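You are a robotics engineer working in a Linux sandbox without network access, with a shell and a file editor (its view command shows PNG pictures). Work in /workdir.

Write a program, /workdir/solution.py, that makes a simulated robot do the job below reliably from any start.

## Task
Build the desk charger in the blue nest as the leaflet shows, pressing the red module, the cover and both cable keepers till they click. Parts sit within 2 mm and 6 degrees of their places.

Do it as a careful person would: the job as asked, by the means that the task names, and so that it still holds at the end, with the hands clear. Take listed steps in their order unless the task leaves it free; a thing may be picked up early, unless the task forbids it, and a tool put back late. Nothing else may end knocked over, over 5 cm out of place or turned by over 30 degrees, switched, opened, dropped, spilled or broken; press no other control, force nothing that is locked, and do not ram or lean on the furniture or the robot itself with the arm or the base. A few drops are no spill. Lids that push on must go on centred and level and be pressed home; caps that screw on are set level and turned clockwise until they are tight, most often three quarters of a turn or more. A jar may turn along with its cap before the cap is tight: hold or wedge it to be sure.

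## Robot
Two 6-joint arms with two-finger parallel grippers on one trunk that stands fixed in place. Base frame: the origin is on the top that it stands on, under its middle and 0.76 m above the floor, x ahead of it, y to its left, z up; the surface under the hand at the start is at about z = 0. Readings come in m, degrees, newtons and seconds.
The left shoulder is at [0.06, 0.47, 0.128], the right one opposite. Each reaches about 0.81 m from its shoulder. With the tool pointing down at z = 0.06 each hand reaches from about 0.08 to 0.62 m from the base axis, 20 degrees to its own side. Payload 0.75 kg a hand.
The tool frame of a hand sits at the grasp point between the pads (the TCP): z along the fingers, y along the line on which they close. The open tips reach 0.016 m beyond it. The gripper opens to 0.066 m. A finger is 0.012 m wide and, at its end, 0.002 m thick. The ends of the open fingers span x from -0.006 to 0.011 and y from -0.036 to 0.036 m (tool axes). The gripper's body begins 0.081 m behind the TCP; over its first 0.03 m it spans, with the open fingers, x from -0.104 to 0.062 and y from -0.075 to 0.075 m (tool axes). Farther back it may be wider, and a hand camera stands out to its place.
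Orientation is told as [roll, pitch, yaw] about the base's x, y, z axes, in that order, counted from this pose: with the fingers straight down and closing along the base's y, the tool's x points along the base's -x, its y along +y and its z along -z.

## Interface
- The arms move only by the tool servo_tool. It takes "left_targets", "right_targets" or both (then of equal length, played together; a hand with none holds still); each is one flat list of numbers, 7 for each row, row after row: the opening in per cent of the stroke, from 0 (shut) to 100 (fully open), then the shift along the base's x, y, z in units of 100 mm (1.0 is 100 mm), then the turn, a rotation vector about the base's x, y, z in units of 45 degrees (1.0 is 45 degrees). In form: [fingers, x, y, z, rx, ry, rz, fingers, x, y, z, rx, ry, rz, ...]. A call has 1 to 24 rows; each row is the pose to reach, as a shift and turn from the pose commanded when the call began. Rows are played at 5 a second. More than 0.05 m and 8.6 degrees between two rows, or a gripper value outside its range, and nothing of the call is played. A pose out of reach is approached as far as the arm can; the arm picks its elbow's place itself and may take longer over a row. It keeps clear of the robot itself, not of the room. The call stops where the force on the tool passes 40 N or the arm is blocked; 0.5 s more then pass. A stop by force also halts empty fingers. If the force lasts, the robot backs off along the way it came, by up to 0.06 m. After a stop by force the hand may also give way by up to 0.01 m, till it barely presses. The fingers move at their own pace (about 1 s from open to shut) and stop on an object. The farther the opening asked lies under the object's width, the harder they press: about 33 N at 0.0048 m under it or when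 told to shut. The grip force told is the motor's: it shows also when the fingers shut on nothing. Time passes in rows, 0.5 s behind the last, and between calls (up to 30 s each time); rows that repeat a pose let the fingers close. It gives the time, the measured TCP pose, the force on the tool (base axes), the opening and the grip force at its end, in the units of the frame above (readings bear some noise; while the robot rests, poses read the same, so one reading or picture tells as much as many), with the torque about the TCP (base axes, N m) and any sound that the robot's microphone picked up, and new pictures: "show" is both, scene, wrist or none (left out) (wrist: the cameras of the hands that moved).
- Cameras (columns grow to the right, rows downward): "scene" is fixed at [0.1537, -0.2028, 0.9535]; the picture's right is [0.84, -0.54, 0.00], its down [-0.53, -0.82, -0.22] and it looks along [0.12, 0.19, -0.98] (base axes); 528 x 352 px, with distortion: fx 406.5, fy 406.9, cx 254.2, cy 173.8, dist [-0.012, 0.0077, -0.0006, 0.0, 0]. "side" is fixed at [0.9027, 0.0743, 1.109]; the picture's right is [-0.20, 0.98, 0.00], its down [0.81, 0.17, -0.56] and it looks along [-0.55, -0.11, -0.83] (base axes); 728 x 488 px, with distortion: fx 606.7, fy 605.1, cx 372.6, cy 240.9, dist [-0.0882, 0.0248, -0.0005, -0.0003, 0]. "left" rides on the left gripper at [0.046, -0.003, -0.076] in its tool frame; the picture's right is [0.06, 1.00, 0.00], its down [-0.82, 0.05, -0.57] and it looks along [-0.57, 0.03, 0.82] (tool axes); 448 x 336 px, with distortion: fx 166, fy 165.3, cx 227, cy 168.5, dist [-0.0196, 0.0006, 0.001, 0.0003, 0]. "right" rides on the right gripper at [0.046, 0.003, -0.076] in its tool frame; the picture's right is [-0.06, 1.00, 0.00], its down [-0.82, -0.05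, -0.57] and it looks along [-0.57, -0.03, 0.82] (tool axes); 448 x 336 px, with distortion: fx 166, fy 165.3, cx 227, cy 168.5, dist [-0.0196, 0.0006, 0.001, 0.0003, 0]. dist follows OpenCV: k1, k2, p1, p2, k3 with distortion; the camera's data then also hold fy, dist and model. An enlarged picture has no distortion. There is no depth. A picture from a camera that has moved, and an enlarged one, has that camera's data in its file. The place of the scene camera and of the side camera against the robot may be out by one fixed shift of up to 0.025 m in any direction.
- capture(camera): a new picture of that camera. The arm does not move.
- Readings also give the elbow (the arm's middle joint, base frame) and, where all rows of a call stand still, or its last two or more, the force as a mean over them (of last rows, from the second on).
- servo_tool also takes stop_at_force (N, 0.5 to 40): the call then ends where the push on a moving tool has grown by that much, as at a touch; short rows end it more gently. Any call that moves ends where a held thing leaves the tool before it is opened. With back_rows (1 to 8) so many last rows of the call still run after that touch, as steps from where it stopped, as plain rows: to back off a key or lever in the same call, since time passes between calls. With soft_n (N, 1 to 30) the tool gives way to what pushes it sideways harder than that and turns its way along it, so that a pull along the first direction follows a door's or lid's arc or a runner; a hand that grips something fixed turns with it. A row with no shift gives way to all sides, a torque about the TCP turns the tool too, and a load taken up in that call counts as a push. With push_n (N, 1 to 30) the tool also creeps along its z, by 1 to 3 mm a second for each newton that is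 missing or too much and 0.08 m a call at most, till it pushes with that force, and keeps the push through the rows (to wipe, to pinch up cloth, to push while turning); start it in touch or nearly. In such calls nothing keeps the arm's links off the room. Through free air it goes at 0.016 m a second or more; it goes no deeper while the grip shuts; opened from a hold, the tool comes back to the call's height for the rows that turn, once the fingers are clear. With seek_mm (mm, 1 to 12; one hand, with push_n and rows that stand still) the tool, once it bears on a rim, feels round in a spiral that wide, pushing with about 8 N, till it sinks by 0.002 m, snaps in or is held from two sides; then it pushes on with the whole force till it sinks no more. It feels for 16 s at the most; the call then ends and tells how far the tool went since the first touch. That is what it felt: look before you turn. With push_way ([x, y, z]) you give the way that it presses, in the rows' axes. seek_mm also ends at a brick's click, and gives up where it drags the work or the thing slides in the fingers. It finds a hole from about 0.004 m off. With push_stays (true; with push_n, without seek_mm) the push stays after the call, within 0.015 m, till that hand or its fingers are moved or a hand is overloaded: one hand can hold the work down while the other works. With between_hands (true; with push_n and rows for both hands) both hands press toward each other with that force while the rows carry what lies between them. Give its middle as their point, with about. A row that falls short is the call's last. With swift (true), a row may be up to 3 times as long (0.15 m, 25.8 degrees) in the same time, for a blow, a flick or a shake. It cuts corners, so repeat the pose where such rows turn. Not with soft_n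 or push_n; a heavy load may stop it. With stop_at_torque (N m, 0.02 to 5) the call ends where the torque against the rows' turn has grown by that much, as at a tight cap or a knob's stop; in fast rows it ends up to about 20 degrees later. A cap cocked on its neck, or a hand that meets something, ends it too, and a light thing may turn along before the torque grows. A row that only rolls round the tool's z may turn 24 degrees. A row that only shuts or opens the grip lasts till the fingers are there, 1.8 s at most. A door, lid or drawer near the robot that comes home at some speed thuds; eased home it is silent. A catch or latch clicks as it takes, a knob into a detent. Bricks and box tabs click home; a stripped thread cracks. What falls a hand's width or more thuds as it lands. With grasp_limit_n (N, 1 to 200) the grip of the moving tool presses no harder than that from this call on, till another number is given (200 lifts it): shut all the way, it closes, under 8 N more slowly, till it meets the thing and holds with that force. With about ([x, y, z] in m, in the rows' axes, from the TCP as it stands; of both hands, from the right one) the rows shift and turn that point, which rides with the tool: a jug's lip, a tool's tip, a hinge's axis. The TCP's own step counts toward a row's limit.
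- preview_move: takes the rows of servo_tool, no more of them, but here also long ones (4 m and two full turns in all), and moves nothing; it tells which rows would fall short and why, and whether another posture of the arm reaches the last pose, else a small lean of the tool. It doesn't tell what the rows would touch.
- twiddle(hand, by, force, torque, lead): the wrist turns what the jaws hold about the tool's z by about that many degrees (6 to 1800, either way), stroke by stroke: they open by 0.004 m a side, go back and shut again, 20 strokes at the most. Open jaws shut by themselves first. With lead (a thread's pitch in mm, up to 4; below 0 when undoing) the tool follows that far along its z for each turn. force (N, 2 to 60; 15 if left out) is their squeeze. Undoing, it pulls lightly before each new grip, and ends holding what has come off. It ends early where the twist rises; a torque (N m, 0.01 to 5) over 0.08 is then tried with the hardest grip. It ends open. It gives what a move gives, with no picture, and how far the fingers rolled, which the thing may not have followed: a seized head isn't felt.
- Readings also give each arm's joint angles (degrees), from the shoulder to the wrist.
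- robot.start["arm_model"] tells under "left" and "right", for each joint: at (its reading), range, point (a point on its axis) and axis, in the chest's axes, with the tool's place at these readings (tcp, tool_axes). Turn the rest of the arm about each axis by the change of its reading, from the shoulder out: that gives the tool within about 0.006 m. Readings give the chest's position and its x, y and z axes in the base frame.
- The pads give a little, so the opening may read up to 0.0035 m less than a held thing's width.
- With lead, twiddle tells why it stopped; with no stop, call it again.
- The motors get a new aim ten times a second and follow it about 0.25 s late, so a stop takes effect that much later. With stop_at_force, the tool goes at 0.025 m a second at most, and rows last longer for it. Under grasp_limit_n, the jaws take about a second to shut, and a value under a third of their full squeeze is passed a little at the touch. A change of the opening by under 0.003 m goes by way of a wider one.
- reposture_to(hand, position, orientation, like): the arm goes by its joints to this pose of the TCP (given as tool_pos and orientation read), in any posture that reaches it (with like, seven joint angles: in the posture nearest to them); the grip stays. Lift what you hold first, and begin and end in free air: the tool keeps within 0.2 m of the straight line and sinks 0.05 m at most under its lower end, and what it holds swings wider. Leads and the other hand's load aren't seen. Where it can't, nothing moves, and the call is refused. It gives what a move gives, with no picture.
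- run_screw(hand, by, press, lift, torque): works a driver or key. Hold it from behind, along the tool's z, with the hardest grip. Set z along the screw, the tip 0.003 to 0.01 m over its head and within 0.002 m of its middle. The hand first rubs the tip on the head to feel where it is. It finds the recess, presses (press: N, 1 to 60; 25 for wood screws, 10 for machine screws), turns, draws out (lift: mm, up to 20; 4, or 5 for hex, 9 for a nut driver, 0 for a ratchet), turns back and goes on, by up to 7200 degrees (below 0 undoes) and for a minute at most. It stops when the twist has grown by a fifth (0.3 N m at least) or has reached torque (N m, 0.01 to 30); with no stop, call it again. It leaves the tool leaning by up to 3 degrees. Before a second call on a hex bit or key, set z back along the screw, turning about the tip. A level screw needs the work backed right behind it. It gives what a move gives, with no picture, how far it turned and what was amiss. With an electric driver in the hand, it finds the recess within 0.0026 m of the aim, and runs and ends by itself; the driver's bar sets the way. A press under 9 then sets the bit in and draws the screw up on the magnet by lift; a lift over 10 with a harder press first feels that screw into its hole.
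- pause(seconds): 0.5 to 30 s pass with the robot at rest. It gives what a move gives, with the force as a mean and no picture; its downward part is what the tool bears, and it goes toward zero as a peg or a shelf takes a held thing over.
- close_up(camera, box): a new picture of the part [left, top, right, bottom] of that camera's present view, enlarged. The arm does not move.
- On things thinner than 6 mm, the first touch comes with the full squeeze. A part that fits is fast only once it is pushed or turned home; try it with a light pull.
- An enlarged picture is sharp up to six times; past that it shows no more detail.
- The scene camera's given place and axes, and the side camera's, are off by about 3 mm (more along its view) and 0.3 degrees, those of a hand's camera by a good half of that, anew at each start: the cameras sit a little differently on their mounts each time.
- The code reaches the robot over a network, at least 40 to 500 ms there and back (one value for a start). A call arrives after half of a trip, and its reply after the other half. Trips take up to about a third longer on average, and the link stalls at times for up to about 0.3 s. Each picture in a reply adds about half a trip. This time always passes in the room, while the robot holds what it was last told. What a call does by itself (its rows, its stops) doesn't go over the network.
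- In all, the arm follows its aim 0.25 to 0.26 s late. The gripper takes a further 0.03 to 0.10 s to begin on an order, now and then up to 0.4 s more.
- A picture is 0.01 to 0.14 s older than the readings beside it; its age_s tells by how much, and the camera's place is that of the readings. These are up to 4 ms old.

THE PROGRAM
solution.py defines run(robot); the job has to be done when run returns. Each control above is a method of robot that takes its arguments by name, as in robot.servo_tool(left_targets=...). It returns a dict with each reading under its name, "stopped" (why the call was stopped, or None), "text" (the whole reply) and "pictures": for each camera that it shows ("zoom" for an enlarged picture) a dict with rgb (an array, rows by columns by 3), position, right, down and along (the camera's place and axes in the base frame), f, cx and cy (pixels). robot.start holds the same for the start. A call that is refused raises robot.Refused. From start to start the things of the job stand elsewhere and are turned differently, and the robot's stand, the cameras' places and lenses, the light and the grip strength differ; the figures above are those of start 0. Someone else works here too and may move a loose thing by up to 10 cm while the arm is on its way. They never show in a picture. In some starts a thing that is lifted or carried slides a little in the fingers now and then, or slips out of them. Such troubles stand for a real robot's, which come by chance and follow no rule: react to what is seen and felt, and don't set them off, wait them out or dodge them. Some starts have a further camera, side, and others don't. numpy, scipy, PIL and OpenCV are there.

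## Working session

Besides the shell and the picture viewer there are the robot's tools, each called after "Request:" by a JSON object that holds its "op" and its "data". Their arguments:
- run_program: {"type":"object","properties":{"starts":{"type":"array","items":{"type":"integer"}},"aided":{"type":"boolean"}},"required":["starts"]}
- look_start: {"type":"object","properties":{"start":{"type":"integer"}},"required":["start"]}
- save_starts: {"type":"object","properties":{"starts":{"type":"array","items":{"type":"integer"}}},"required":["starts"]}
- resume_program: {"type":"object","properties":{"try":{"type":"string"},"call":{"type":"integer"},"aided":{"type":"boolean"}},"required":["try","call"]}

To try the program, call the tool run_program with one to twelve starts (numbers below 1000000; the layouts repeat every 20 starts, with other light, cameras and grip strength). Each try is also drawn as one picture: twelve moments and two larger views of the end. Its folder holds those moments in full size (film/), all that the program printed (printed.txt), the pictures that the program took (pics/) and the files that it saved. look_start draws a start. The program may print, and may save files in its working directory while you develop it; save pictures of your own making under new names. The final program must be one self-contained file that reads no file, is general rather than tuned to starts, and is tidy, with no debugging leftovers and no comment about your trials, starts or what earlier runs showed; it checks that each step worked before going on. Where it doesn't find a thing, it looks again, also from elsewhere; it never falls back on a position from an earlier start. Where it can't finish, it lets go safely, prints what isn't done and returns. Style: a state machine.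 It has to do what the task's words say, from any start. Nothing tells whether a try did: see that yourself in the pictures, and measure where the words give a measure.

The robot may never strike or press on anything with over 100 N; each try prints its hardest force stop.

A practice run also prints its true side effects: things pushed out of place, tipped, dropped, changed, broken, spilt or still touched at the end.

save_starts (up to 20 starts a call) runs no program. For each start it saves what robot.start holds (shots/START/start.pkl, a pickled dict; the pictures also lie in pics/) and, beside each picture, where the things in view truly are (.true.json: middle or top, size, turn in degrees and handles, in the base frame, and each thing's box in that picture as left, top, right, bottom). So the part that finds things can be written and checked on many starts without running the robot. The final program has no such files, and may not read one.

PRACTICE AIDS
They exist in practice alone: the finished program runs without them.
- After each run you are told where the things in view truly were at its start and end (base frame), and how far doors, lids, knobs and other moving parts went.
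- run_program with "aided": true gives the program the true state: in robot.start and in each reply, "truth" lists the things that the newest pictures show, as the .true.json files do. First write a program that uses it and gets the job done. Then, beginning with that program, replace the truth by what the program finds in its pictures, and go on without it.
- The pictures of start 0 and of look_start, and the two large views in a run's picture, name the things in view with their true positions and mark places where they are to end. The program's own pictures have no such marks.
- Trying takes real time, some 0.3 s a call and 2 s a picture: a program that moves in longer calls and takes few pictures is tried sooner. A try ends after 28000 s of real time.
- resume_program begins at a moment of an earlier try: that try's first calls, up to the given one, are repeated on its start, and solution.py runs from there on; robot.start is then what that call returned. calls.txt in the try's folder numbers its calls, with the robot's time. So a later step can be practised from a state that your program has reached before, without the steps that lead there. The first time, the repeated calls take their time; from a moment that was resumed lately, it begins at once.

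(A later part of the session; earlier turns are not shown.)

Request:
{"op": "run_program", "data": {"starts": [300,301,302,303,304,306,308,310,312,315,317,319], "aided": true}}

```text
start 300: the program ran to its end; ended at 1621 s after 881 calls; force stops 0; side effects: none; picture: runs/031_start300/film.png
truly, at the start (base frame, m): assembly nest middle [0.19, -0.075, 0.011], turned -76.0 degrees; lower housing middle [0.46, 0.158, 0.021], turned 179.0 degrees; main board middle [0.517, -0.119, 0.018], turned -81.0 degrees; mains inlet middle [0.254, 0.15, 0.011], turned 110.0 degrees; blue port block middle [0.517, -0.065, 0.009], turned 6.0 degrees; orange port block middle [0.362, 0.066, 0.023], turned 162.0 degrees; cooling block middle [0.379, -0.142, 0.021], turned -90.0 degrees; light guide middle [0.277, 0.058, 0.016], turned 4.0 degrees; control module middle [0.202, 0.063, 0.003], turned -66.0 degrees; top cover middle [0.277, -0.224, 0.013], turned 178.0 degrees; cable keeper middle [0.445, -0.027, 0.02], turned -50.0 degrees; cable keeper middle [0.348, -0.014, 0.02], turned 127.0 degrees; feeder side door middle [0.445, -0.459, 0.271], turned to 0.0 degrees (shut 0.0, open 110.0); torn foam tray middle [0.446, -0.294, 0.01], turned -105.0 degrees; kit tray middle [0.395, -0.022, 0.006], turned -90.0 degrees; lone unscrewed charger board middle [0.615, -0.335, 0.02], turned -102.0 degrees
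truly, at the end (base frame, m): assembly nest middle [0.19, -0.074, 0.011], turned -76.0 degrees; lower housing middle [0.19, -0.075, 0.026], turned -76.0 degrees; main board middle [0.19, -0.075, 0.033], turned -76.0 degrees; mains inlet middle [0.178, -0.028, 0.033], turned -76.0 degrees; blue port block middle [0.214, -0.119, 0.033], turned -76.0 degrees; orange port block middle [0.189, -0.125, 0.033], turned -76.0 degrees; cooling block middle [0.19, -0.074, 0.033], turned 104.0 degrees; light guide middle [0.2, -0.1, 0.036], turned -129.0 degrees; control module middle [0.193, -0.088, 0.035], turned 104.0 degrees; top cover middle [0.19, -0.075, 0.042], turned -76.0 degrees; cable keeper middle [0.182, -0.044, 0.057], turned -76.0 degrees; cable keeper middle [0.188, -0.067, 0.057], turned 104.0 degrees; usb test plug middle [0.203, 0.525, 0.004], turned -90.0 degrees; fitted charger board middle [0.267, 0.436, 0.01], turned -105.0 degrees; charger middle [0.278, 0.433, 0.01], turned -105.0 degrees; fitted charger board middle [0.291, 0.334, 0.01], turned -50.0 degrees
truly, parts that move: feeder side door turns from 0 (shut) to 110 (open) degrees: 0 at the start, 0 to 0 on the way, 0 at the end; tester power button slides from 0 (shut) to 3 (open) mm: -0 at the start, -0 to -0 on the way, -0 at the end
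lower housing: the left hand was stopped on its way
PRACTICE DROP mains inlet way [231.  99.  87.]
mains inlet: it has slipped out of the fingers
PRACTICE DROP blue port block over [ 221. -117.   79.]
blue port block: it has slipped out of the fingers
light guide: it may have come loose
The charger is built.
END done 11 calls 881 t=1621 real=3084 cpu=244

start 301: the program ran to its end; ended at 1357 s after 654 calls; force stops 0; side effects: none; picture: runs/031_start301/film.png
truly, at the start (base frame, m): assembly nest middle [0.226, -0.028, 0.011], turned -85.0 degrees; lower housing middle [0.457, 0.09, 0.02], turned -90.0 degrees; main board middle [0.455, -0.15, 0.022], turned -90.0 degrees; mains inlet middle [0.515, 0.114, 0.011], turned -129.0 degrees; blue port block middle [0.507, -0.143, 0.011], turned 176.0 degrees; orange port block middle [0.206, -0.152, 0.011], turned -100.0 degrees; cooling block middle [0.275, -0.185, 0.005], turned -129.0 degrees; light guide middle [0.19, 0.098, 0.016], turned -177.0 degrees; control module middle [0.261, 0.133, 0.003], turned 7.0 degrees; top cover middle [0.457, -0.038, 0.018], turned -90.0 degrees; cable keeper middle [0.327, 0.021, 0.02], turned 179.0 degrees; cable keeper middle [0.369, -0.129, 0.02], turned -87.0 degrees; closing jig middle [0.33, 0.22, 0.021], turned -90.0 degrees; kit tray middle [0.395, -0.022, 0.006], turned -90.0 degrees; screwed charger board middle [0.475, 0.22, 0.02], turned -80.0 degrees; torn foam tray middle [0.446, -0.294, 0.01], turned -105.0 degrees
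truly, at the end (base frame, m): assembly nest middle [0.226, -0.028, 0.011], turned -85.0 degrees; lower housing middle [0.226, -0.028, 0.026], turned -85.0 degrees; main board middle [0.227, -0.028, 0.033], turned -85.0 degrees; mains inlet middle [0.222, 0.019, 0.039], turned -88.0 degrees; blue port block middle [0.507, -0.143, 0.011], turned 176.0 degrees; orange port block middle [0.206, -0.152, 0.011], turned -100.0 degrees; cooling block middle [0.227, -0.027, 0.033], turned 95.0 degrees; light guide middle [0.233, -0.054, 0.036], turned -178.0 degrees; control module middle [0.228, -0.041, 0.035], turned 95.0 degrees; top cover middle [0.457, -0.038, 0.018], turned -90.0 degrees; cable keeper middle [0.327, 0.021, 0.02], turned 179.0 degrees; cable keeper middle [0.369, -0.129, 0.02], turned -87.0 degrees; usb test plug middle [0.203, 0.525, 0.004], turned -90.0 degrees; fitted charger board middle [0.267, 0.436, 0.01], turned -105.0 degrees; charger middle [0.278, 0.433, 0.01], turned -105.0 degrees; electric screwdriver middle [0.268, -0.47, 0.02], turned -33.0 degrees
truly, parts that move: feeder side door turns from 0 (shut) to 110 (open) degrees: 0 at the start, 0 to 0 on the way, 0 at the end; tester power button slides from 0 (shut) to 3 (open) mm: -0 at the start, -0 to -0 on the way, -0 at the end
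PRACTICE DROP lower housing way [273.  -3.  88.]
lower housing: it has slipped out of the fingers
red module: it is no longer where it was seen
PRACTICE DROP mains inlet over [229.  18.  75.]
mains inlet: it has slipped out of the fingers
mains inlet: it is nowhere to be seen
mains inlet: it is nowhere to be seen
Not fitted: mains inlet, orange port block, blue port block, top cover, first cable keeper, second cable keeper
END done 5 calls 654 t=1357 real=2478 cpu=341

start 302: the program ran to its end; ended at 1012 s after 520 calls; force stops 0; side effects: none; picture: runs/031_start302/film.png
truly, at the start (base frame, m): assembly nest middle [0.19, -0.014, 0.011], turned -95.0 degrees; lower housing middle [0.42, 0.107, 0.022], turned -104.0 degrees; main board middle [0.426, -0.16, 0.023], turned -38.0 degrees; mains inlet middle [0.247, 0.112, 0.011], turned -165.0 degrees; blue port block middle [0.316, 0.051, 0.023], turned -9.0 degrees; orange port block middle [0.334, -0.099, 0.023], turned -91.0 degrees; cooling block middle [0.297, -0.211, 0.005], turned -98.0 degrees; light guide middle [0.209, 0.125, 0.016], turned -65.0 degrees; control module middle [0.325, 0.098, 0.018], turned -90.0 degrees; top cover middle [0.457, -0.038, 0.018], turned -90.0 degrees; cable keeper middle [0.494, 0.103, 0.02], turned 88.0 degrees; cable keeper middle [0.395, -0.014, 0.02], turned 84.0 degrees; closing jig middle [0.33, 0.22, 0.021], turned -90.0 degrees; kit tray middle [0.395, -0.022, 0.006], turned -90.0 degrees; screwed charger board middle [0.475, 0.22, 0.02], turned -80.0 degrees; torn foam tray middle [0.446, -0.294, 0.01], turned -105.0 degrees
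truly, at the end (base frame, m): assembly nest middle [0.19, -0.014, 0.011], turned -95.0 degrees; lower housing middle [0.19, -0.015, 0.026], turned 85.0 degrees; main board middle [0.19, -0.014, 0.033], turned 84.0 degrees; mains inlet middle [0.186, -0.063, 0.033], turned 85.0 degrees; blue port block middle [0.182, 0.035, 0.033], turned 85.0 degrees; orange port block middle [0.208, 0.033, 0.033], turned 85.0 degrees; cooling block middle [0.19, -0.016, 0.033], turned -95.0 degrees; light guide middle [0.189, 0.013, 0.036], turned -83.0 degrees; control module middle [0.191, -0.001, 0.035], turned 84.0 degrees; top cover middle [0.19, -0.015, 0.042], turned 84.0 degrees; cable keeper middle [0.189, -0.022, 0.057], turned 85.0 degrees; cable keeper middle [0.187, -0.046, 0.057], turned 84.0 degrees; usb test plug middle [0.203, 0.525, 0.004], turned -90.0 degrees; electric screwdriver middle [0.268, -0.47, 0.02], turned -33.0 degrees; charger middle [0.278, 0.433, 0.01], turned -105.0 degrees; tester power button middle [0.244, 0.575, 0.027], slid to -0.0 (shut 0.0, open 0.003)
truly, parts that move: feeder side door turns from 0 (shut) to 110 (open) degrees: 0 at the start, 0 to 0 on the way, 0 at the end; direction switch slides from 0 (shut) to 12 (open) mm: 0 at the start, 0 to 0 on the way, 0 at the end; tester power button slides from 0 (shut) to 3 (open) mm: -0 at the start, -0 to -0 on the way, -0 at the end
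PRACTICE DROP main board over [183. -13.  72.]
main board: it has slipped out of the fingers
PRACTICE DROP cooling block over [181. -15.  66.]
cooling block: it has slipped out of the fingers
The charger is built.
END done 11 calls 520 t=1012 real=2038 cpu=128

start 303: the program ran to its end; ended at 811 s after 417 calls; force stops 0; side effects: none; picture: runs/031_start303/film.png
truly, at the start (base frame, m): assembly nest middle [0.17, -0.093, 0.011], turned 160.0 degrees; lower housing middle [0.457, -0.01, 0.02], turned -90.0 degrees; main board middle [0.455, -0.25, 0.022], turned -90.0 degrees; mains inlet middle [0.437, 0.086, 0.011], turned -178.0 degrees; blue port block middle [0.384, -0.232, 0.023], turned 130.0 degrees; orange port block middle [0.371, -0.272, 0.023], turned 117.0 degrees; cooling block middle [0.521, 0.049, 0.005], turned -2.0 degrees; light guide middle [0.22, -0.257, 0.016], turned -73.0 degrees; control module middle [0.325, -0.002, 0.018], turned -90.0 degrees; top cover middle [0.457, -0.138, 0.018], turned -90.0 degrees; cable keeper middle [0.512, -0.251, 0.007], turned 164.0 degrees; cable keeper middle [0.262, -0.271, 0.008], turned -48.0 degrees; kit tray middle [0.395, -0.122, 0.006], turned -90.0 degrees; closing jig middle [0.33, 0.12, 0.021], turned -90.0 degrees; screwed charger board middle [0.475, 0.12, 0.02], turned -80.0 degrees; fitted charger board middle [0.291, 0.234, 0.01], turned -50.0 degrees
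truly, at the end (base frame, m): assembly nest middle [0.17, -0.093, 0.011], turned 160.0 degrees; lower housing middle [0.17, -0.093, 0.026], turned 160.0 degrees; main board middle [0.171, -0.093, 0.033], turned 160.0 degrees; mains inlet middle [0.437, 0.086, 0.011], turned -178.0 degrees; blue port block middle [0.384, -0.232, 0.023], turned 130.0 degrees; orange port block middle [0.371, -0.272, 0.023], turned 117.0 degrees; cooling block middle [0.172, -0.093, 0.033], turned 160.0 degrees; light guide middle [0.144, -0.088, 0.036], turned 173.0 degrees; control module middle [0.16, -0.087, 0.035], turned -20.0 degrees; top cover middle [0.457, -0.138, 0.018], turned -90.0 degrees; cable keeper middle [0.512, -0.251, 0.007], turned 164.0 degrees; cable keeper middle [0.262, -0.271, 0.008], turned -48.0 degrees; usb test plug middle [0.203, 0.425, 0.004], turned -90.0 degrees; tester power button middle [0.244, 0.475, 0.027], slid to -0.0 (shut 0.0, open 0.003); test button middle [0.244, 0.522, 0.027], slid to -0.0 (shut 0.0, open 0.003); fitted charger board middle [0.267, 0.336, 0.01], turned -105.0 degrees
truly, parts that move: tester power button slides from 0 (shut) to 3 (open) mm: -0 at the start, -0 to -0 on the way, -0 at the end; test button slides from 0 (shut) to 3 (open) mm: -0 at the start, -0 to -0 on the way, -0 at the end; feeder side door turns from 0 (shut) to 110 (open) degrees: 0 at the start, 0 to 0 on the way, 0 at the end
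PRACTICE DROP red module over [153. -84.  73.]
red module: it has slipped out of the fingers
red module: it is nowhere to be seen
red module: it is nowhere to be seen
Not fitted: red module, mains inlet, orange port block, blue port block, top cover, first cable keeper, second cable keeper
END done 4 calls 417 t=811 real=1494 cpu=181

start 304: the program ran to its end; ended at 1258 s after 555 calls; force stops 0; side effects: none; picture: runs/031_start304/film.png
truly, at the start (base frame, m): assembly nest middle [0.184, -0.033, 0.011], turned -160.0 degrees; lower housing middle [0.457, 0.09, 0.02], turned -90.0 degrees; main board middle [0.47, -0.164, 0.023], turned -178.0 degrees; mains inlet middle [0.346, 0.147, 0.023], turned -65.0 degrees; blue port block middle [0.376, -0.173, 0.023], turned -24.0 degrees; orange port block middle [0.315, -0.219, 0.009], turned 99.0 degrees; cooling block middle [0.388, -0.055, 0.017], turned -63.0 degrees; light guide middle [0.278, 0.137, 0.016], turned 123.0 degrees; control module middle [0.225, 0.091, 0.003], turned -155.0 degrees; top cover middle [0.457, -0.038, 0.018], turned -90.0 degrees; cable keeper middle [0.232, -0.148, 0.008], turned -111.0 degrees; cable keeper middle [0.413, 0.203, 0.008], turned 65.0 degrees; closing jig middle [0.33, 0.22, 0.021], turned -90.0 degrees; screwed charger board middle [0.475, 0.22, 0.02], turned -80.0 degrees; torn foam tray middle [0.446, -0.294, 0.01], turned -105.0 degrees; screwed charger board middle [0.49, 0.31, 0.02], turned -110.0 degrees
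truly, at the end (base frame, m): assembly nest middle [0.184, -0.033, 0.011], turned -160.0 degrees; lower housing middle [0.185, -0.033, 0.026], turned 20.0 degrees; main board middle [0.185, -0.033, 0.033], turned 20.0 degrees; mains inlet middle [0.14, -0.038, 0.042], turned 1.0 degrees; blue port block middle [0.376, -0.173, 0.023], turned -24.0 degrees; orange port block middle [0.315, -0.219, 0.009], turned 99.0 degrees; cooling block middle [0.185, -0.033, 0.033], turned -161.0 degrees; light guide middle [0.209, -0.02, 0.036], turned 11.0 degrees; control module middle [0.197, -0.028, 0.035], turned -161.0 degrees; top cover middle [0.457, -0.038, 0.018], turned -90.0 degrees; cable keeper middle [0.232, -0.148, 0.008], turned -111.0 degrees; cable keeper middle [0.413, 0.203, 0.008], turned 65.0 degrees; usb test plug middle [0.203, 0.525, 0.004], turned -90.0 degrees; fitted charger board middle [0.267, 0.436, 0.01], turned -105.0 degrees; electric screwdriver middle [0.268, -0.47, 0.02], turned -33.0 degrees; charger middle [0.278, 0.433, 0.01], turned -105.0 degrees
truly, parts that move: feeder side door turns from 0 (shut) to 110 (open) degrees: 0 at the start, 0 to 0 on the way, 0 at the end
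PRACTICE DROP mains inlet over [138. -40.  78.]
mains inlet: it has slipped out of the fingers
mains inlet: it is nowhere to be seen
mains inlet: it is nowhere to be seen
Not fitted: mains inlet, orange port block, blue port block, top cover, first cable keeper, second cable keeper
END done 5 calls 555 t=1258 real=2144 cpu=289

start 306: the program ran to its end; ended at 1221 s after 512 calls; force stops 1, the hardest at 62 N; side effects: none; picture: runs/031_start306/film.png
truly, at the start (base frame, m): assembly nest middle [0.188, 0.125, 0.011], turned 29.0 degrees; lower housing middle [0.442, 0.213, 0.022], turned 48.0 degrees; main board middle [0.427, -0.034, 0.023], turned -3.0 degrees; mains inlet middle [0.332, 0.147, 0.023], turned 129.0 degrees; blue port block middle [0.296, 0.016, 0.023], turned -15.0 degrees; orange port block middle [0.52, 0.098, 0.011], turned 177.0 degrees; cooling block middle [0.265, -0.06, 0.005], turned -172.0 degrees; light guide middle [0.528, 0.187, 0.016], turned -79.0 degrees; control module middle [0.27, 0.237, 0.003], turned 180.0 degrees; top cover middle [0.457, 0.062, 0.018], turned -90.0 degrees; cable keeper middle [0.52, -0.006, 0.008], turned -153.0 degrees; cable keeper middle [0.397, 0.068, 0.02], turned 58.0 degrees; closing jig middle [0.33, 0.32, 0.021], turned -90.0 degrees; kit tray middle [0.395, 0.078, 0.006], turned -90.0 degrees; screwed charger board middle [0.475, 0.32, 0.02], turned -80.0 degrees; torn foam tray middle [0.446, -0.194, 0.01], turned -105.0 degrees
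truly, at the end (base frame, m): assembly nest middle [0.188, 0.125, 0.011], turned 29.0 degrees; lower housing middle [0.188, 0.125, 0.026], turned 29.0 degrees; main board middle [0.189, 0.126, 0.033], turned 29.0 degrees; mains inlet middle [0.241, 0.125, 0.047], turned 85.0 degrees; blue port block middle [0.296, 0.016, 0.023], turned -15.0 degrees; orange port block middle [0.52, 0.098, 0.011], turned 177.0 degrees; cooling block middle [0.188, 0.125, 0.033], turned -151.0 degrees; light guide middle [0.21, 0.142, 0.036], turned 43.0 degrees; control module middle [0.2, 0.132, 0.035], turned -150.0 degrees; top cover middle [0.457, 0.062, 0.018], turned -90.0 degrees; cable keeper middle [0.52, -0.006, 0.008], turned -153.0 degrees; cable keeper middle [0.397, 0.068, 0.02], turned 58.0 degrees; electric screwdriver middle [0.268, -0.37, 0.02], turned -33.0 degrees; fitted charger board middle [0.291, 0.434, 0.01], turned -50.0 degrees; usb test plug middle [0.203, 0.625, 0.004], turned -90.0 degrees; fitted charger board middle [0.267, 0.536, 0.01], turned -105.0 degrees
truly, parts that move: feeder side door turns from 0 (shut) to 110 (open) degrees: 0 at the start, 0 to 0 on the way, 0 at the end; direction switch slides from 0 (shut) to 12 (open) mm: 0 at the start, 0 to 0 on the way, 0 at the end; manual feed button slides from 0 (shut) to 3 (open) mm: -0 at the start, -0 to -0 on the way, -0 at the end
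PRACTICE DROP mains inlet way [241. 125.  90.]
mains inlet: it has slipped out of the fingers
mains inlet: the right hand was stopped on its way
mains inlet: it is nowhere to be seen
mains inlet: it is nowhere to be seen
Not fitted: mains inlet, orange port block, blue port block, top cover, first cable keeper, second cable keeper
END done 5 calls 512 t=1221 real=2154 cpu=345

start 308: the program ran to its end; ended at 1174 s after 577 calls; force stops 0; side effects: none; picture: runs/031_start308/film.png
truly, at the start (base frame, m): assembly nest middle [0.186, 0.089, 0.011], turned 20.0 degrees; lower housing middle [0.472, 0.19, 0.022], turned 1.0 degrees; main board middle [0.364, 0.127, 0.023], turned 177.0 degrees; mains inlet middle [0.348, 0.232, 0.023], turned -118.0 degrees; blue port block middle [0.354, -0.027, 0.023], turned 78.0 degrees; orange port block middle [0.519, -0.021, 0.011], turned -155.0 degrees; cooling block middle [0.199, -0.157, 0.005], turned -64.0 degrees; light guide middle [0.272, -0.006, 0.006], turned 90.0 degrees; control module middle [0.436, 0.272, 0.003], turned -164.0 degrees; top cover middle [0.457, 0.062, 0.018], turned -90.0 degrees; cable keeper middle [0.264, 0.221, 0.008], turned -68.0 degrees; cable keeper middle [0.379, -0.064, 0.02], turned 71.0 degrees; kit tray middle [0.395, 0.078, 0.006], turned -90.0 degrees; closing jig middle [0.33, 0.32, 0.021], turned -90.0 degrees; torn foam tray middle [0.446, -0.194, 0.01], turned -105.0 degrees; screwed charger board middle [0.475, 0.32, 0.02], turned -80.0 degrees
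truly, at the end (base frame, m): assembly nest middle [0.186, 0.089, 0.011], turned 20.0 degrees; lower housing middle [0.186, 0.089, 0.026], turned 21.0 degrees; main board middle [0.186, 0.089, 0.033], turned 20.0 degrees; mains inlet middle [0.14, 0.072, 0.033], turned 21.0 degrees; blue port block middle [0.227, 0.119, 0.033], turned 21.0 degrees; orange port block middle [0.236, 0.094, 0.033], turned 21.0 degrees; cooling block middle [0.185, 0.089, 0.033], turned -160.0 degrees; light guide middle [0.21, 0.103, 0.036], turned -6.0 degrees; control module middle [0.198, 0.094, 0.035], turned -160.0 degrees; top cover middle [0.186, 0.089, 0.042], turned 21.0 degrees; cable keeper middle [0.179, 0.086, 0.057], turned 21.0 degrees; cable keeper middle [0.156, 0.078, 0.057], turned 21.0 degrees; electric screwdriver middle [0.268, -0.37, 0.02], turned -33.0 degrees; fitted charger board middle [0.291, 0.434, 0.01], turned -50.0 degrees; usb test plug middle [0.203, 0.625, 0.004], turned -90.0 degrees; fitted charger board middle [0.267, 0.536, 0.01], turned -105.0 degrees
truly, parts that move: feeder side door turns from 0 (shut) to 110 (open) degrees: 0 at the start, 0 to 0 on the way, 0 at the end; direction switch slides from 0 (shut) to 12 (open) mm: 0 at the start, 0 to 0 on the way, 0 at the end
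PRACTICE DROP lower housing over [176.  94.  80.]
lower housing: it has slipped out of the fingers
PRACTICE DROP top cover over [189.  86.  80.]
top cover: it has slipped out of the fingers
The charger is built.
END done 11 calls 577 t=1173 real=2058 cpu=150

start 310: the program ran to its end; ended at 1065 s after 604 calls; force stops 0; side effects: none; picture: runs/031_start310/film.png
truly, at the start (base frame, m): assembly nest middle [0.188, -0.068, 0.011], turned -63.0 degrees; lower housing middle [0.457, 0.04, 0.02], turned -90.0 degrees; main board middle [0.426, -0.2, 0.023], turned 38.0 degrees; mains inlet middle [0.345, 0.005, 0.023], turned 60.0 degrees; blue port block middle [0.295, -0.269, 0.011], turned -133.0 degrees; orange port block middle [0.23, 0.087, 0.011], turned -11.0 degrees; cooling block middle [0.522, -0.214, 0.005], turned 166.0 degrees; light guide middle [0.307, -0.314, 0.016], turned -9.0 degrees; control module middle [0.523, -0.171, 0.003], turned 158.0 degrees; top cover middle [0.457, -0.088, 0.018], turned -90.0 degrees; cable keeper middle [0.282, -0.193, 0.007], turned -148.0 degrees; cable keeper middle [0.268, 0.072, 0.008], turned 142.0 degrees; closing jig middle [0.33, 0.17, 0.021], turned -90.0 degrees; screwed charger board middle [0.475, 0.17, 0.02], turned -80.0 degrees; torn foam tray middle [0.446, -0.344, 0.01], turned -105.0 degrees; kit tray middle [0.395, -0.072, 0.006], turned -90.0 degrees
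truly, at the end (base frame, m): assembly nest middle [0.188, -0.068, 0.011], turned -63.0 degrees; lower housing middle [0.189, -0.068, 0.026], turned -63.0 degrees; main board middle [0.189, -0.068, 0.033], turned -63.0 degrees; mains inlet middle [0.167, -0.024, 0.033], turned -63.0 degrees; blue port block middle [0.222, -0.105, 0.033], turned -63.0 degrees; orange port block middle [0.199, -0.117, 0.033], turned -63.0 degrees; cooling block middle [0.189, -0.067, 0.033], turned 117.0 degrees; light guide middle [0.205, -0.091, 0.036], turned -64.0 degrees; control module middle [0.195, -0.08, 0.035], turned 117.0 degrees; top cover middle [0.189, -0.068, 0.042], turned -63.0 degrees; cable keeper middle [0.174, -0.039, 0.057], turned 117.0 degrees; cable keeper middle [0.185, -0.06, 0.057], turned 117.0 degrees; usb test plug middle [0.203, 0.475, 0.004], turned -90.0 degrees; fitted charger board middle [0.267, 0.386, 0.01], turned -105.0 degrees; tester power button middle [0.244, 0.525, 0.027], slid to -0.0 (shut 0.0, open 0.003); charger middle [0.278, 0.383, 0.01], turned -105.0 degrees
truly, parts that move: feeder side door turns from 0 (shut) to 110 (open) degrees: 0 at the start, 0 to 0 on the way, 0 at the end; tester power button slides from 0 (shut) to 3 (open) mm: -0 at the start, -0 to -0 on the way, -0 at the end
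PRACTICE DROP lower housing way [291. -25.  93.]
lower housing: it has slipped out of the fingers
PRACTICE DROP light guide over [201. -88.  70.]
light guide: it has slipped out of the fingers
mains inlet: something is in the way of the fingers
The charger is built.
END done 11 calls 604 t=1065 real=1970 cpu=159

start 312: the program ran to its end; ended at 959 s after 505 calls; force stops 0; side effects: none; picture: runs/031_start312/film.png
truly, at the start (base frame, m): assembly nest middle [0.21, -0.009, 0.011], turned -96.0 degrees; lower housing middle [0.457, 0.09, 0.02], turned -90.0 degrees; main board middle [0.455, -0.15, 0.022], turned -90.0 degrees; mains inlet middle [0.371, 0.136, 0.023], turned 75.0 degrees; blue port block middle [0.512, -0.133, 0.011], turned -45.0 degrees; orange port block middle [0.24, 0.147, 0.011], turned -109.0 degrees; cooling block middle [0.213, -0.224, 0.005], turned -162.0 degrees; light guide middle [0.185, 0.116, 0.016], turned -114.0 degrees; control module middle [0.2, -0.15, 0.003], turned 127.0 degrees; top cover middle [0.457, -0.038, 0.018], turned -90.0 degrees; cable keeper middle [0.364, -0.069, 0.02], turned 180.0 degrees; cable keeper middle [0.279, -0.12, 0.007], turned -21.0 degrees; closing jig middle [0.33, 0.22, 0.021], turned -90.0 degrees; torn foam tray middle [0.446, -0.294, 0.01], turned -105.0 degrees; screwed charger board middle [0.475, 0.22, 0.02], turned -80.0 degrees; feeder side door middle [0.445, -0.459, 0.271], turned to 0.0 degrees (shut 0.0, open 110.0)
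truly, at the end (base frame, m): assembly nest middle [0.21, -0.009, 0.011], turned -96.0 degrees; lower housing middle [0.211, -0.009, 0.026], turned 84.0 degrees; main board middle [0.211, -0.01, 0.033], turned 84.0 degrees; mains inlet middle [0.371, 0.136, 0.023], turned 75.0 degrees; blue port block middle [0.512, -0.133, 0.011], turned -45.0 degrees; orange port block middle [0.24, 0.147, 0.011], turned -109.0 degrees; cooling block middle [0.211, -0.011, 0.033], turned -96.0 degrees; light guide middle [0.209, 0.017, 0.036], turned -149.0 degrees; control module middle [0.205, -0.059, 0.025], turned 88.0 degrees; top cover middle [0.457, -0.038, 0.018], turned -90.0 degrees; cable keeper middle [0.364, -0.069, 0.02], turned 180.0 degrees; cable keeper middle [0.279, -0.12, 0.007], turned -21.0 degrees; usb test plug middle [0.203, 0.525, 0.004], turned -90.0 degrees; fitted charger board middle [0.267, 0.436, 0.01], turned -105.0 degrees; electric screwdriver middle [0.268, -0.47, 0.02], turned -33.0 degrees; charger middle [0.278, 0.433, 0.01], turned -105.0 degrees
truly, parts that move: feeder side door turns from 0 (shut) to 110 (open) degrees: 0 at the start, 0 to 0 on the way, 0 at the end
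PRACTICE DROP light guide way [190.  88.  80.]
light guide: it has slipped out of the fingers
PRACTICE DROP red module way [204. -56.  78.]
red module: it has slipped out of the fingers
red module: it is nowhere to be seen
red module: it is nowhere to be seen
Not fitted: red module, mains inlet, orange port block, blue port block, top cover, first cable keeper, second cable keeper
END done 4 calls 505 t=959 real=1692 cpu=199

start 315: the program ran to its end; ended at 1153 s after 547 calls; force stops 0; side effects: none; picture: runs/031_start315/film.png
truly, at the start (base frame, m): assembly nest middle [0.187, -0.093, 0.011], turned -118.0 degrees; lower housing middle [0.457, 0.09, 0.02], turned -90.0 degrees; main board middle [0.343, -0.123, 0.023], turned 83.0 degrees; mains inlet middle [0.273, 0.039, 0.011], turned -101.0 degrees; blue port block middle [0.516, 0.035, 0.011], turned 178.0 degrees; orange port block middle [0.467, -0.143, 0.022], turned -38.0 degrees; cooling block middle [0.179, 0.087, 0.005], turned 63.0 degrees; light guide middle [0.51, 0.215, 0.016], turned 82.0 degrees; control module middle [0.417, 0.229, 0.003], turned 147.0 degrees; top cover middle [0.457, -0.038, 0.018], turned -90.0 degrees; cable keeper middle [0.389, 0.17, 0.007], turned 68.0 degrees; cable keeper middle [0.252, 0.149, 0.008], turned 117.0 degrees; kit tray middle [0.395, -0.022, 0.006], turned -90.0 degrees; closing jig middle [0.33, 0.22, 0.021], turned -90.0 degrees; screwed charger board middle [0.475, 0.22, 0.02], turned -80.0 degrees; torn foam tray middle [0.446, -0.294, 0.01], turned -105.0 degrees
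truly, at the end (base frame, m): assembly nest middle [0.187, -0.093, 0.011], turned -118.0 degrees; lower housing middle [0.187, -0.094, 0.026], turned 62.0 degrees; main board middle [0.187, -0.093, 0.033], turned 62.0 degrees; mains inlet middle [0.166, -0.133, 0.039], turned 63.0 degrees; blue port block middle [0.516, 0.035, 0.011], turned 178.0 degrees; orange port block middle [0.467, -0.143, 0.022], turned -38.0 degrees; cooling block middle [0.187, -0.095, 0.033], turned -119.0 degrees; light guide middle [0.196, -0.067, 0.036], turned 45.0 degrees; control module middle [0.193, -0.082, 0.035], turned -119.0 degrees; top cover middle [0.457, -0.038, 0.018], turned -90.0 degrees; cable keeper middle [0.389, 0.17, 0.007], turned 68.0 degrees; cable keeper middle [0.252, 0.149, 0.008], turned 117.0 degrees; usb test plug middle [0.203, 0.525, 0.004], turned -90.0 degrees; electric screwdriver middle [0.268, -0.47, 0.02], turned -33.0 degrees; charger middle [0.278, 0.433, 0.01], turned -105.0 degrees
truly, parts that move: feeder side door turns from 0 (shut) to 110 (open) degrees: 0 at the start, 0 to 0 on the way, 0 at the end; direction switch slides from 0 (shut) to 12 (open) mm: 0 at the start, 0 to 0 on the way, 0 at the end; tester power button slides from 0 (shut) to 3 (open) mm: -0 at the start, -0 to -0 on the way, -0 at the end
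PRACTICE DROP mains inlet over [ 165. -134.   80.]
mains inlet: it has slipped out of the fingers
mains inlet: it is nowhere to be seen
mains inlet: it is nowhere to be seen
Not fitted: mains inlet, orange port block, blue port block, top cover, first cable keeper, second cable keeper
END done 5 calls 547 t=1153 real=2044 cpu=296

start 317: the program ran to its end; ended at 1288 s after 671 calls; force stops 0; side effects: none; picture: runs/031_start317/film.png
truly, at the start (base frame, m): assembly nest middle [0.17, -0.055, 0.011], turned -96.0 degrees; lower housing middle [0.457, 0.04, 0.02], turned -90.0 degrees; main board middle [0.47, -0.22, 0.023], turned 169.0 degrees; mains inlet middle [0.283, -0.262, 0.011], turned 14.0 degrees; blue port block middle [0.332, 0.095, 0.023], turned -100.0 degrees; orange port block middle [0.216, -0.194, 0.011], turned -109.0 degrees; cooling block middle [0.264, -0.14, 0.005], turned 79.0 degrees; light guide middle [0.392, 0.12, 0.016], turned -27.0 degrees; control module middle [0.26, 0.024, 0.003], turned 50.0 degrees; top cover middle [0.457, -0.088, 0.018], turned -90.0 degrees; cable keeper middle [0.261, -0.206, 0.008], turned 54.0 degrees; cable keeper middle [0.377, -0.077, 0.02], turned 51.0 degrees; kit tray middle [0.395, -0.072, 0.006], turned -90.0 degrees; closing jig middle [0.33, 0.17, 0.021], turned -90.0 degrees; screwed charger board middle [0.475, 0.17, 0.02], turned -80.0 degrees; feeder side door middle [0.445, -0.509, 0.271], turned to 0.0 degrees (shut 0.0, open 110.0)
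truly, at the end (base frame, m): assembly nest middle [0.17, -0.055, 0.011], turned -96.0 degrees; lower housing middle [0.171, -0.055, 0.026], turned 84.0 degrees; main board middle [0.171, -0.055, 0.033], turned 84.0 degrees; mains inlet middle [0.166, -0.103, 0.033], turned 84.0 degrees; blue port block middle [0.163, -0.005, 0.033], turned 84.0 degrees; orange port block middle [0.189, -0.007, 0.033], turned 84.0 degrees; cooling block middle [0.171, -0.056, 0.033], turned 83.0 degrees; light guide middle [0.169, -0.027, 0.036], turned 68.0 degrees; control module middle [0.172, -0.042, 0.035], turned -97.0 degrees; top cover middle [0.171, -0.055, 0.042], turned 84.0 degrees; cable keeper middle [0.17, -0.063, 0.057], turned -96.0 degrees; cable keeper middle [0.167, -0.087, 0.057], turned 84.0 degrees; usb test plug middle [0.203, 0.475, 0.004], turned -90.0 degrees; fitted charger board middle [0.267, 0.386, 0.01], turned -105.0 degrees; tester power button middle [0.244, 0.525, 0.027], slid to -0.0 (shut 0.0, open 0.003); charger middle [0.278, 0.383, 0.01], turned -105.0 degrees
truly, parts that move: feeder side door turns from 0 (shut) to 110 (open) degrees: 0 at the start, 0 to 0 on the way, 0 at the end; tester power button slides from 0 (shut) to 3 (open) mm: -0 at the start, -0 to -0 on the way, -0 at the end; test button slides from 0 (shut) to 3 (open) mm: -0 at the start, -0 to -0 on the way, -0 at the end
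PRACTICE DROP light guide way [236.  22.  82.]
light guide: it has slipped out of the fingers
PRACTICE DROP cooling block over [177. -51.  65.]
cooling block: it has slipped out of the fingers
The charger is built.
END done 11 calls 671 t=1288 real=2257 cpu=164

start 319: the program ran to its end; ended at 1154 s after 652 calls; force stops 0; side effects: none; picture: runs/031_start319/film.png
truly, at the start (base frame, m): assembly nest middle [0.202, 0.098, 0.011], turned -111.0 degrees; lower housing middle [0.457, 0.09, 0.02], turned -90.0 degrees; main board middle [0.455, -0.15, 0.022], turned -90.0 degrees; mains inlet middle [0.4, 0.134, 0.023], turned 158.0 degrees; blue port block middle [0.241, -0.1, 0.011], turned -3.0 degrees; orange port block middle [0.366, -0.005, 0.023], turned -149.0 degrees; cooling block middle [0.182, -0.075, 0.005], turned -165.0 degrees; light guide middle [0.513, -0.055, 0.016], turned 82.0 degrees; control module middle [0.233, -0.162, 0.003], turned -17.0 degrees; top cover middle [0.457, -0.038, 0.018], turned -90.0 degrees; cable keeper middle [0.326, -0.13, 0.02], turned -15.0 degrees; cable keeper middle [0.517, 0.041, 0.008], turned 77.0 degrees; kit tray middle [0.395, -0.022, 0.006], turned -90.0 degrees; closing jig middle [0.33, 0.22, 0.021], turned -90.0 degrees; torn foam tray middle [0.446, -0.294, 0.01], turned -105.0 degrees; fitted charger board middle [0.291, 0.334, 0.01], turned -50.0 degrees
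truly, at the end (base frame, m): assembly nest middle [0.202, 0.097, 0.011], turned -111.0 degrees; lower housing middle [0.202, 0.098, 0.026], turned -111.0 degrees; main board middle [0.202, 0.098, 0.033], turned -111.0 degrees; mains inlet middle [0.22, 0.143, 0.033], turned -111.0 degrees; blue port block middle [0.197, 0.048, 0.033], turned -111.0 degrees; orange port block middle [0.173, 0.057, 0.033], turned -111.0 degrees; cooling block middle [0.203, 0.099, 0.033], turned 69.0 degrees; light guide middle [0.196, 0.071, 0.036], turned 81.0 degrees; control module middle [0.198, 0.085, 0.035], turned 68.0 degrees; top cover middle [0.202, 0.098, 0.042], turned -111.0 degrees; cable keeper middle [0.214, 0.128, 0.057], turned -111.0 degrees; cable keeper middle [0.205, 0.105, 0.057], turned -110.0 degrees; usb test plug middle [0.203, 0.525, 0.004], turned -90.0 degrees; fitted charger board middle [0.267, 0.436, 0.01], turned -105.0 degrees; charger middle [0.278, 0.433, 0.01], turned -105.0 degrees; electric screwdriver middle [0.268, -0.47, 0.02], turned -33.0 degrees
truly, parts that move: feeder side door turns from 0 (shut) to 110 (open) degrees: 0 at the start, 0 to 0 on the way, 0 at the end; direction switch slides from 0 (shut) to 12 (open) mm: 0 at the start, 0 to 0 on the way, 0 at the end
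PRACTICE DROP light guide over [202.  80.  72.]
light guide: it has slipped out of the fingers
cooling block: the right hand was stopped on its way
PRACTICE DROP red module way [204. -39.  73.]
red module: it has slipped out of the fingers
The charger is built.
END done 11 calls 652 t=1154 real=2053 cpu=153
```

```bash
cd /workdir; ls; wc -l src/*.py dev/*.py; ls runs | tail -30
```

```text
bak
dev
pics
runs
shots
solution.py
src
start0
   100 src/a_geom.py
   187 src/b_model.py
   150 src/c_parts.py
   248 src/d_fit.py
   208 src/e_find.py
   215 src/f_arm.py
   195 src/g_belief.py
   284 src/h_plan.py
   425 src/j_bench.py
   497 src/k_job.py
    78 dev/base0.py
    45 dev/cad.py
    68 dev/cad2.py
    45 dev/cad_bak1.py
    38 dev/cal.py
    13 dev/data7.py
     9 dev/e1.py
    76 dev/e2.py
    36 dev/e3.py
    38 dev/e4.py
    25 dev/e5.py
    38 dev/e6.py
    29 dev/e7.py
     7 dev/ed.py
    33 dev/fake.py
    27 dev/faults.py
   135 dev/harness.py
    24 dev/ins.py
    48 dev/lab.py
    11 dev/mk.py
    13 dev/mont.py
    13 dev/mv.py
     8 dev/pano7.py
    16 dev/pecks.py
    22 dev/pole.py
    64 dev/rep.py
    15 dev/sink.py
    20 dev/slips.py
    12 dev/stat.py
    33 dev/t3.py
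     8 dev/t6.py
     5 dev/t7.py
    29 dev/t_fit.py
    13 dev/t_fix.py
    16 dev/t_lay.py
    24 dev/t_loc.py
    22 dev/t_pano.py
    20 dev/t_plan.py
    33 dev/t_plan2.py
    12 dev/t_rec.py
     7 dev/t_rel.py
    18 dev/t_scan.py
    14 dev/t_slip.py
    15 dev/t_slip2.py
     9 dev/tr.py
    68 dev/tune.py
    93 dev/tune2.py
    45 dev/x1.py
    55 dev/x2.py
    16 dev/x3.py
    50 dev/x4.py
  4120 total
029_start242
029_start243
029_start245
029_start246
029_start248
029_start254
030_start224
030_start231
030_start243
030_start245
030_start254
030_start260
030_start262
030_start267
030_start269
030_start273
030_start276
030_start278
031_start300
031_start301
031_start302
031_start303
031_start304
031_start306
031_start308
031_start310
031_start312
031_start315
031_start317
031_start319
```

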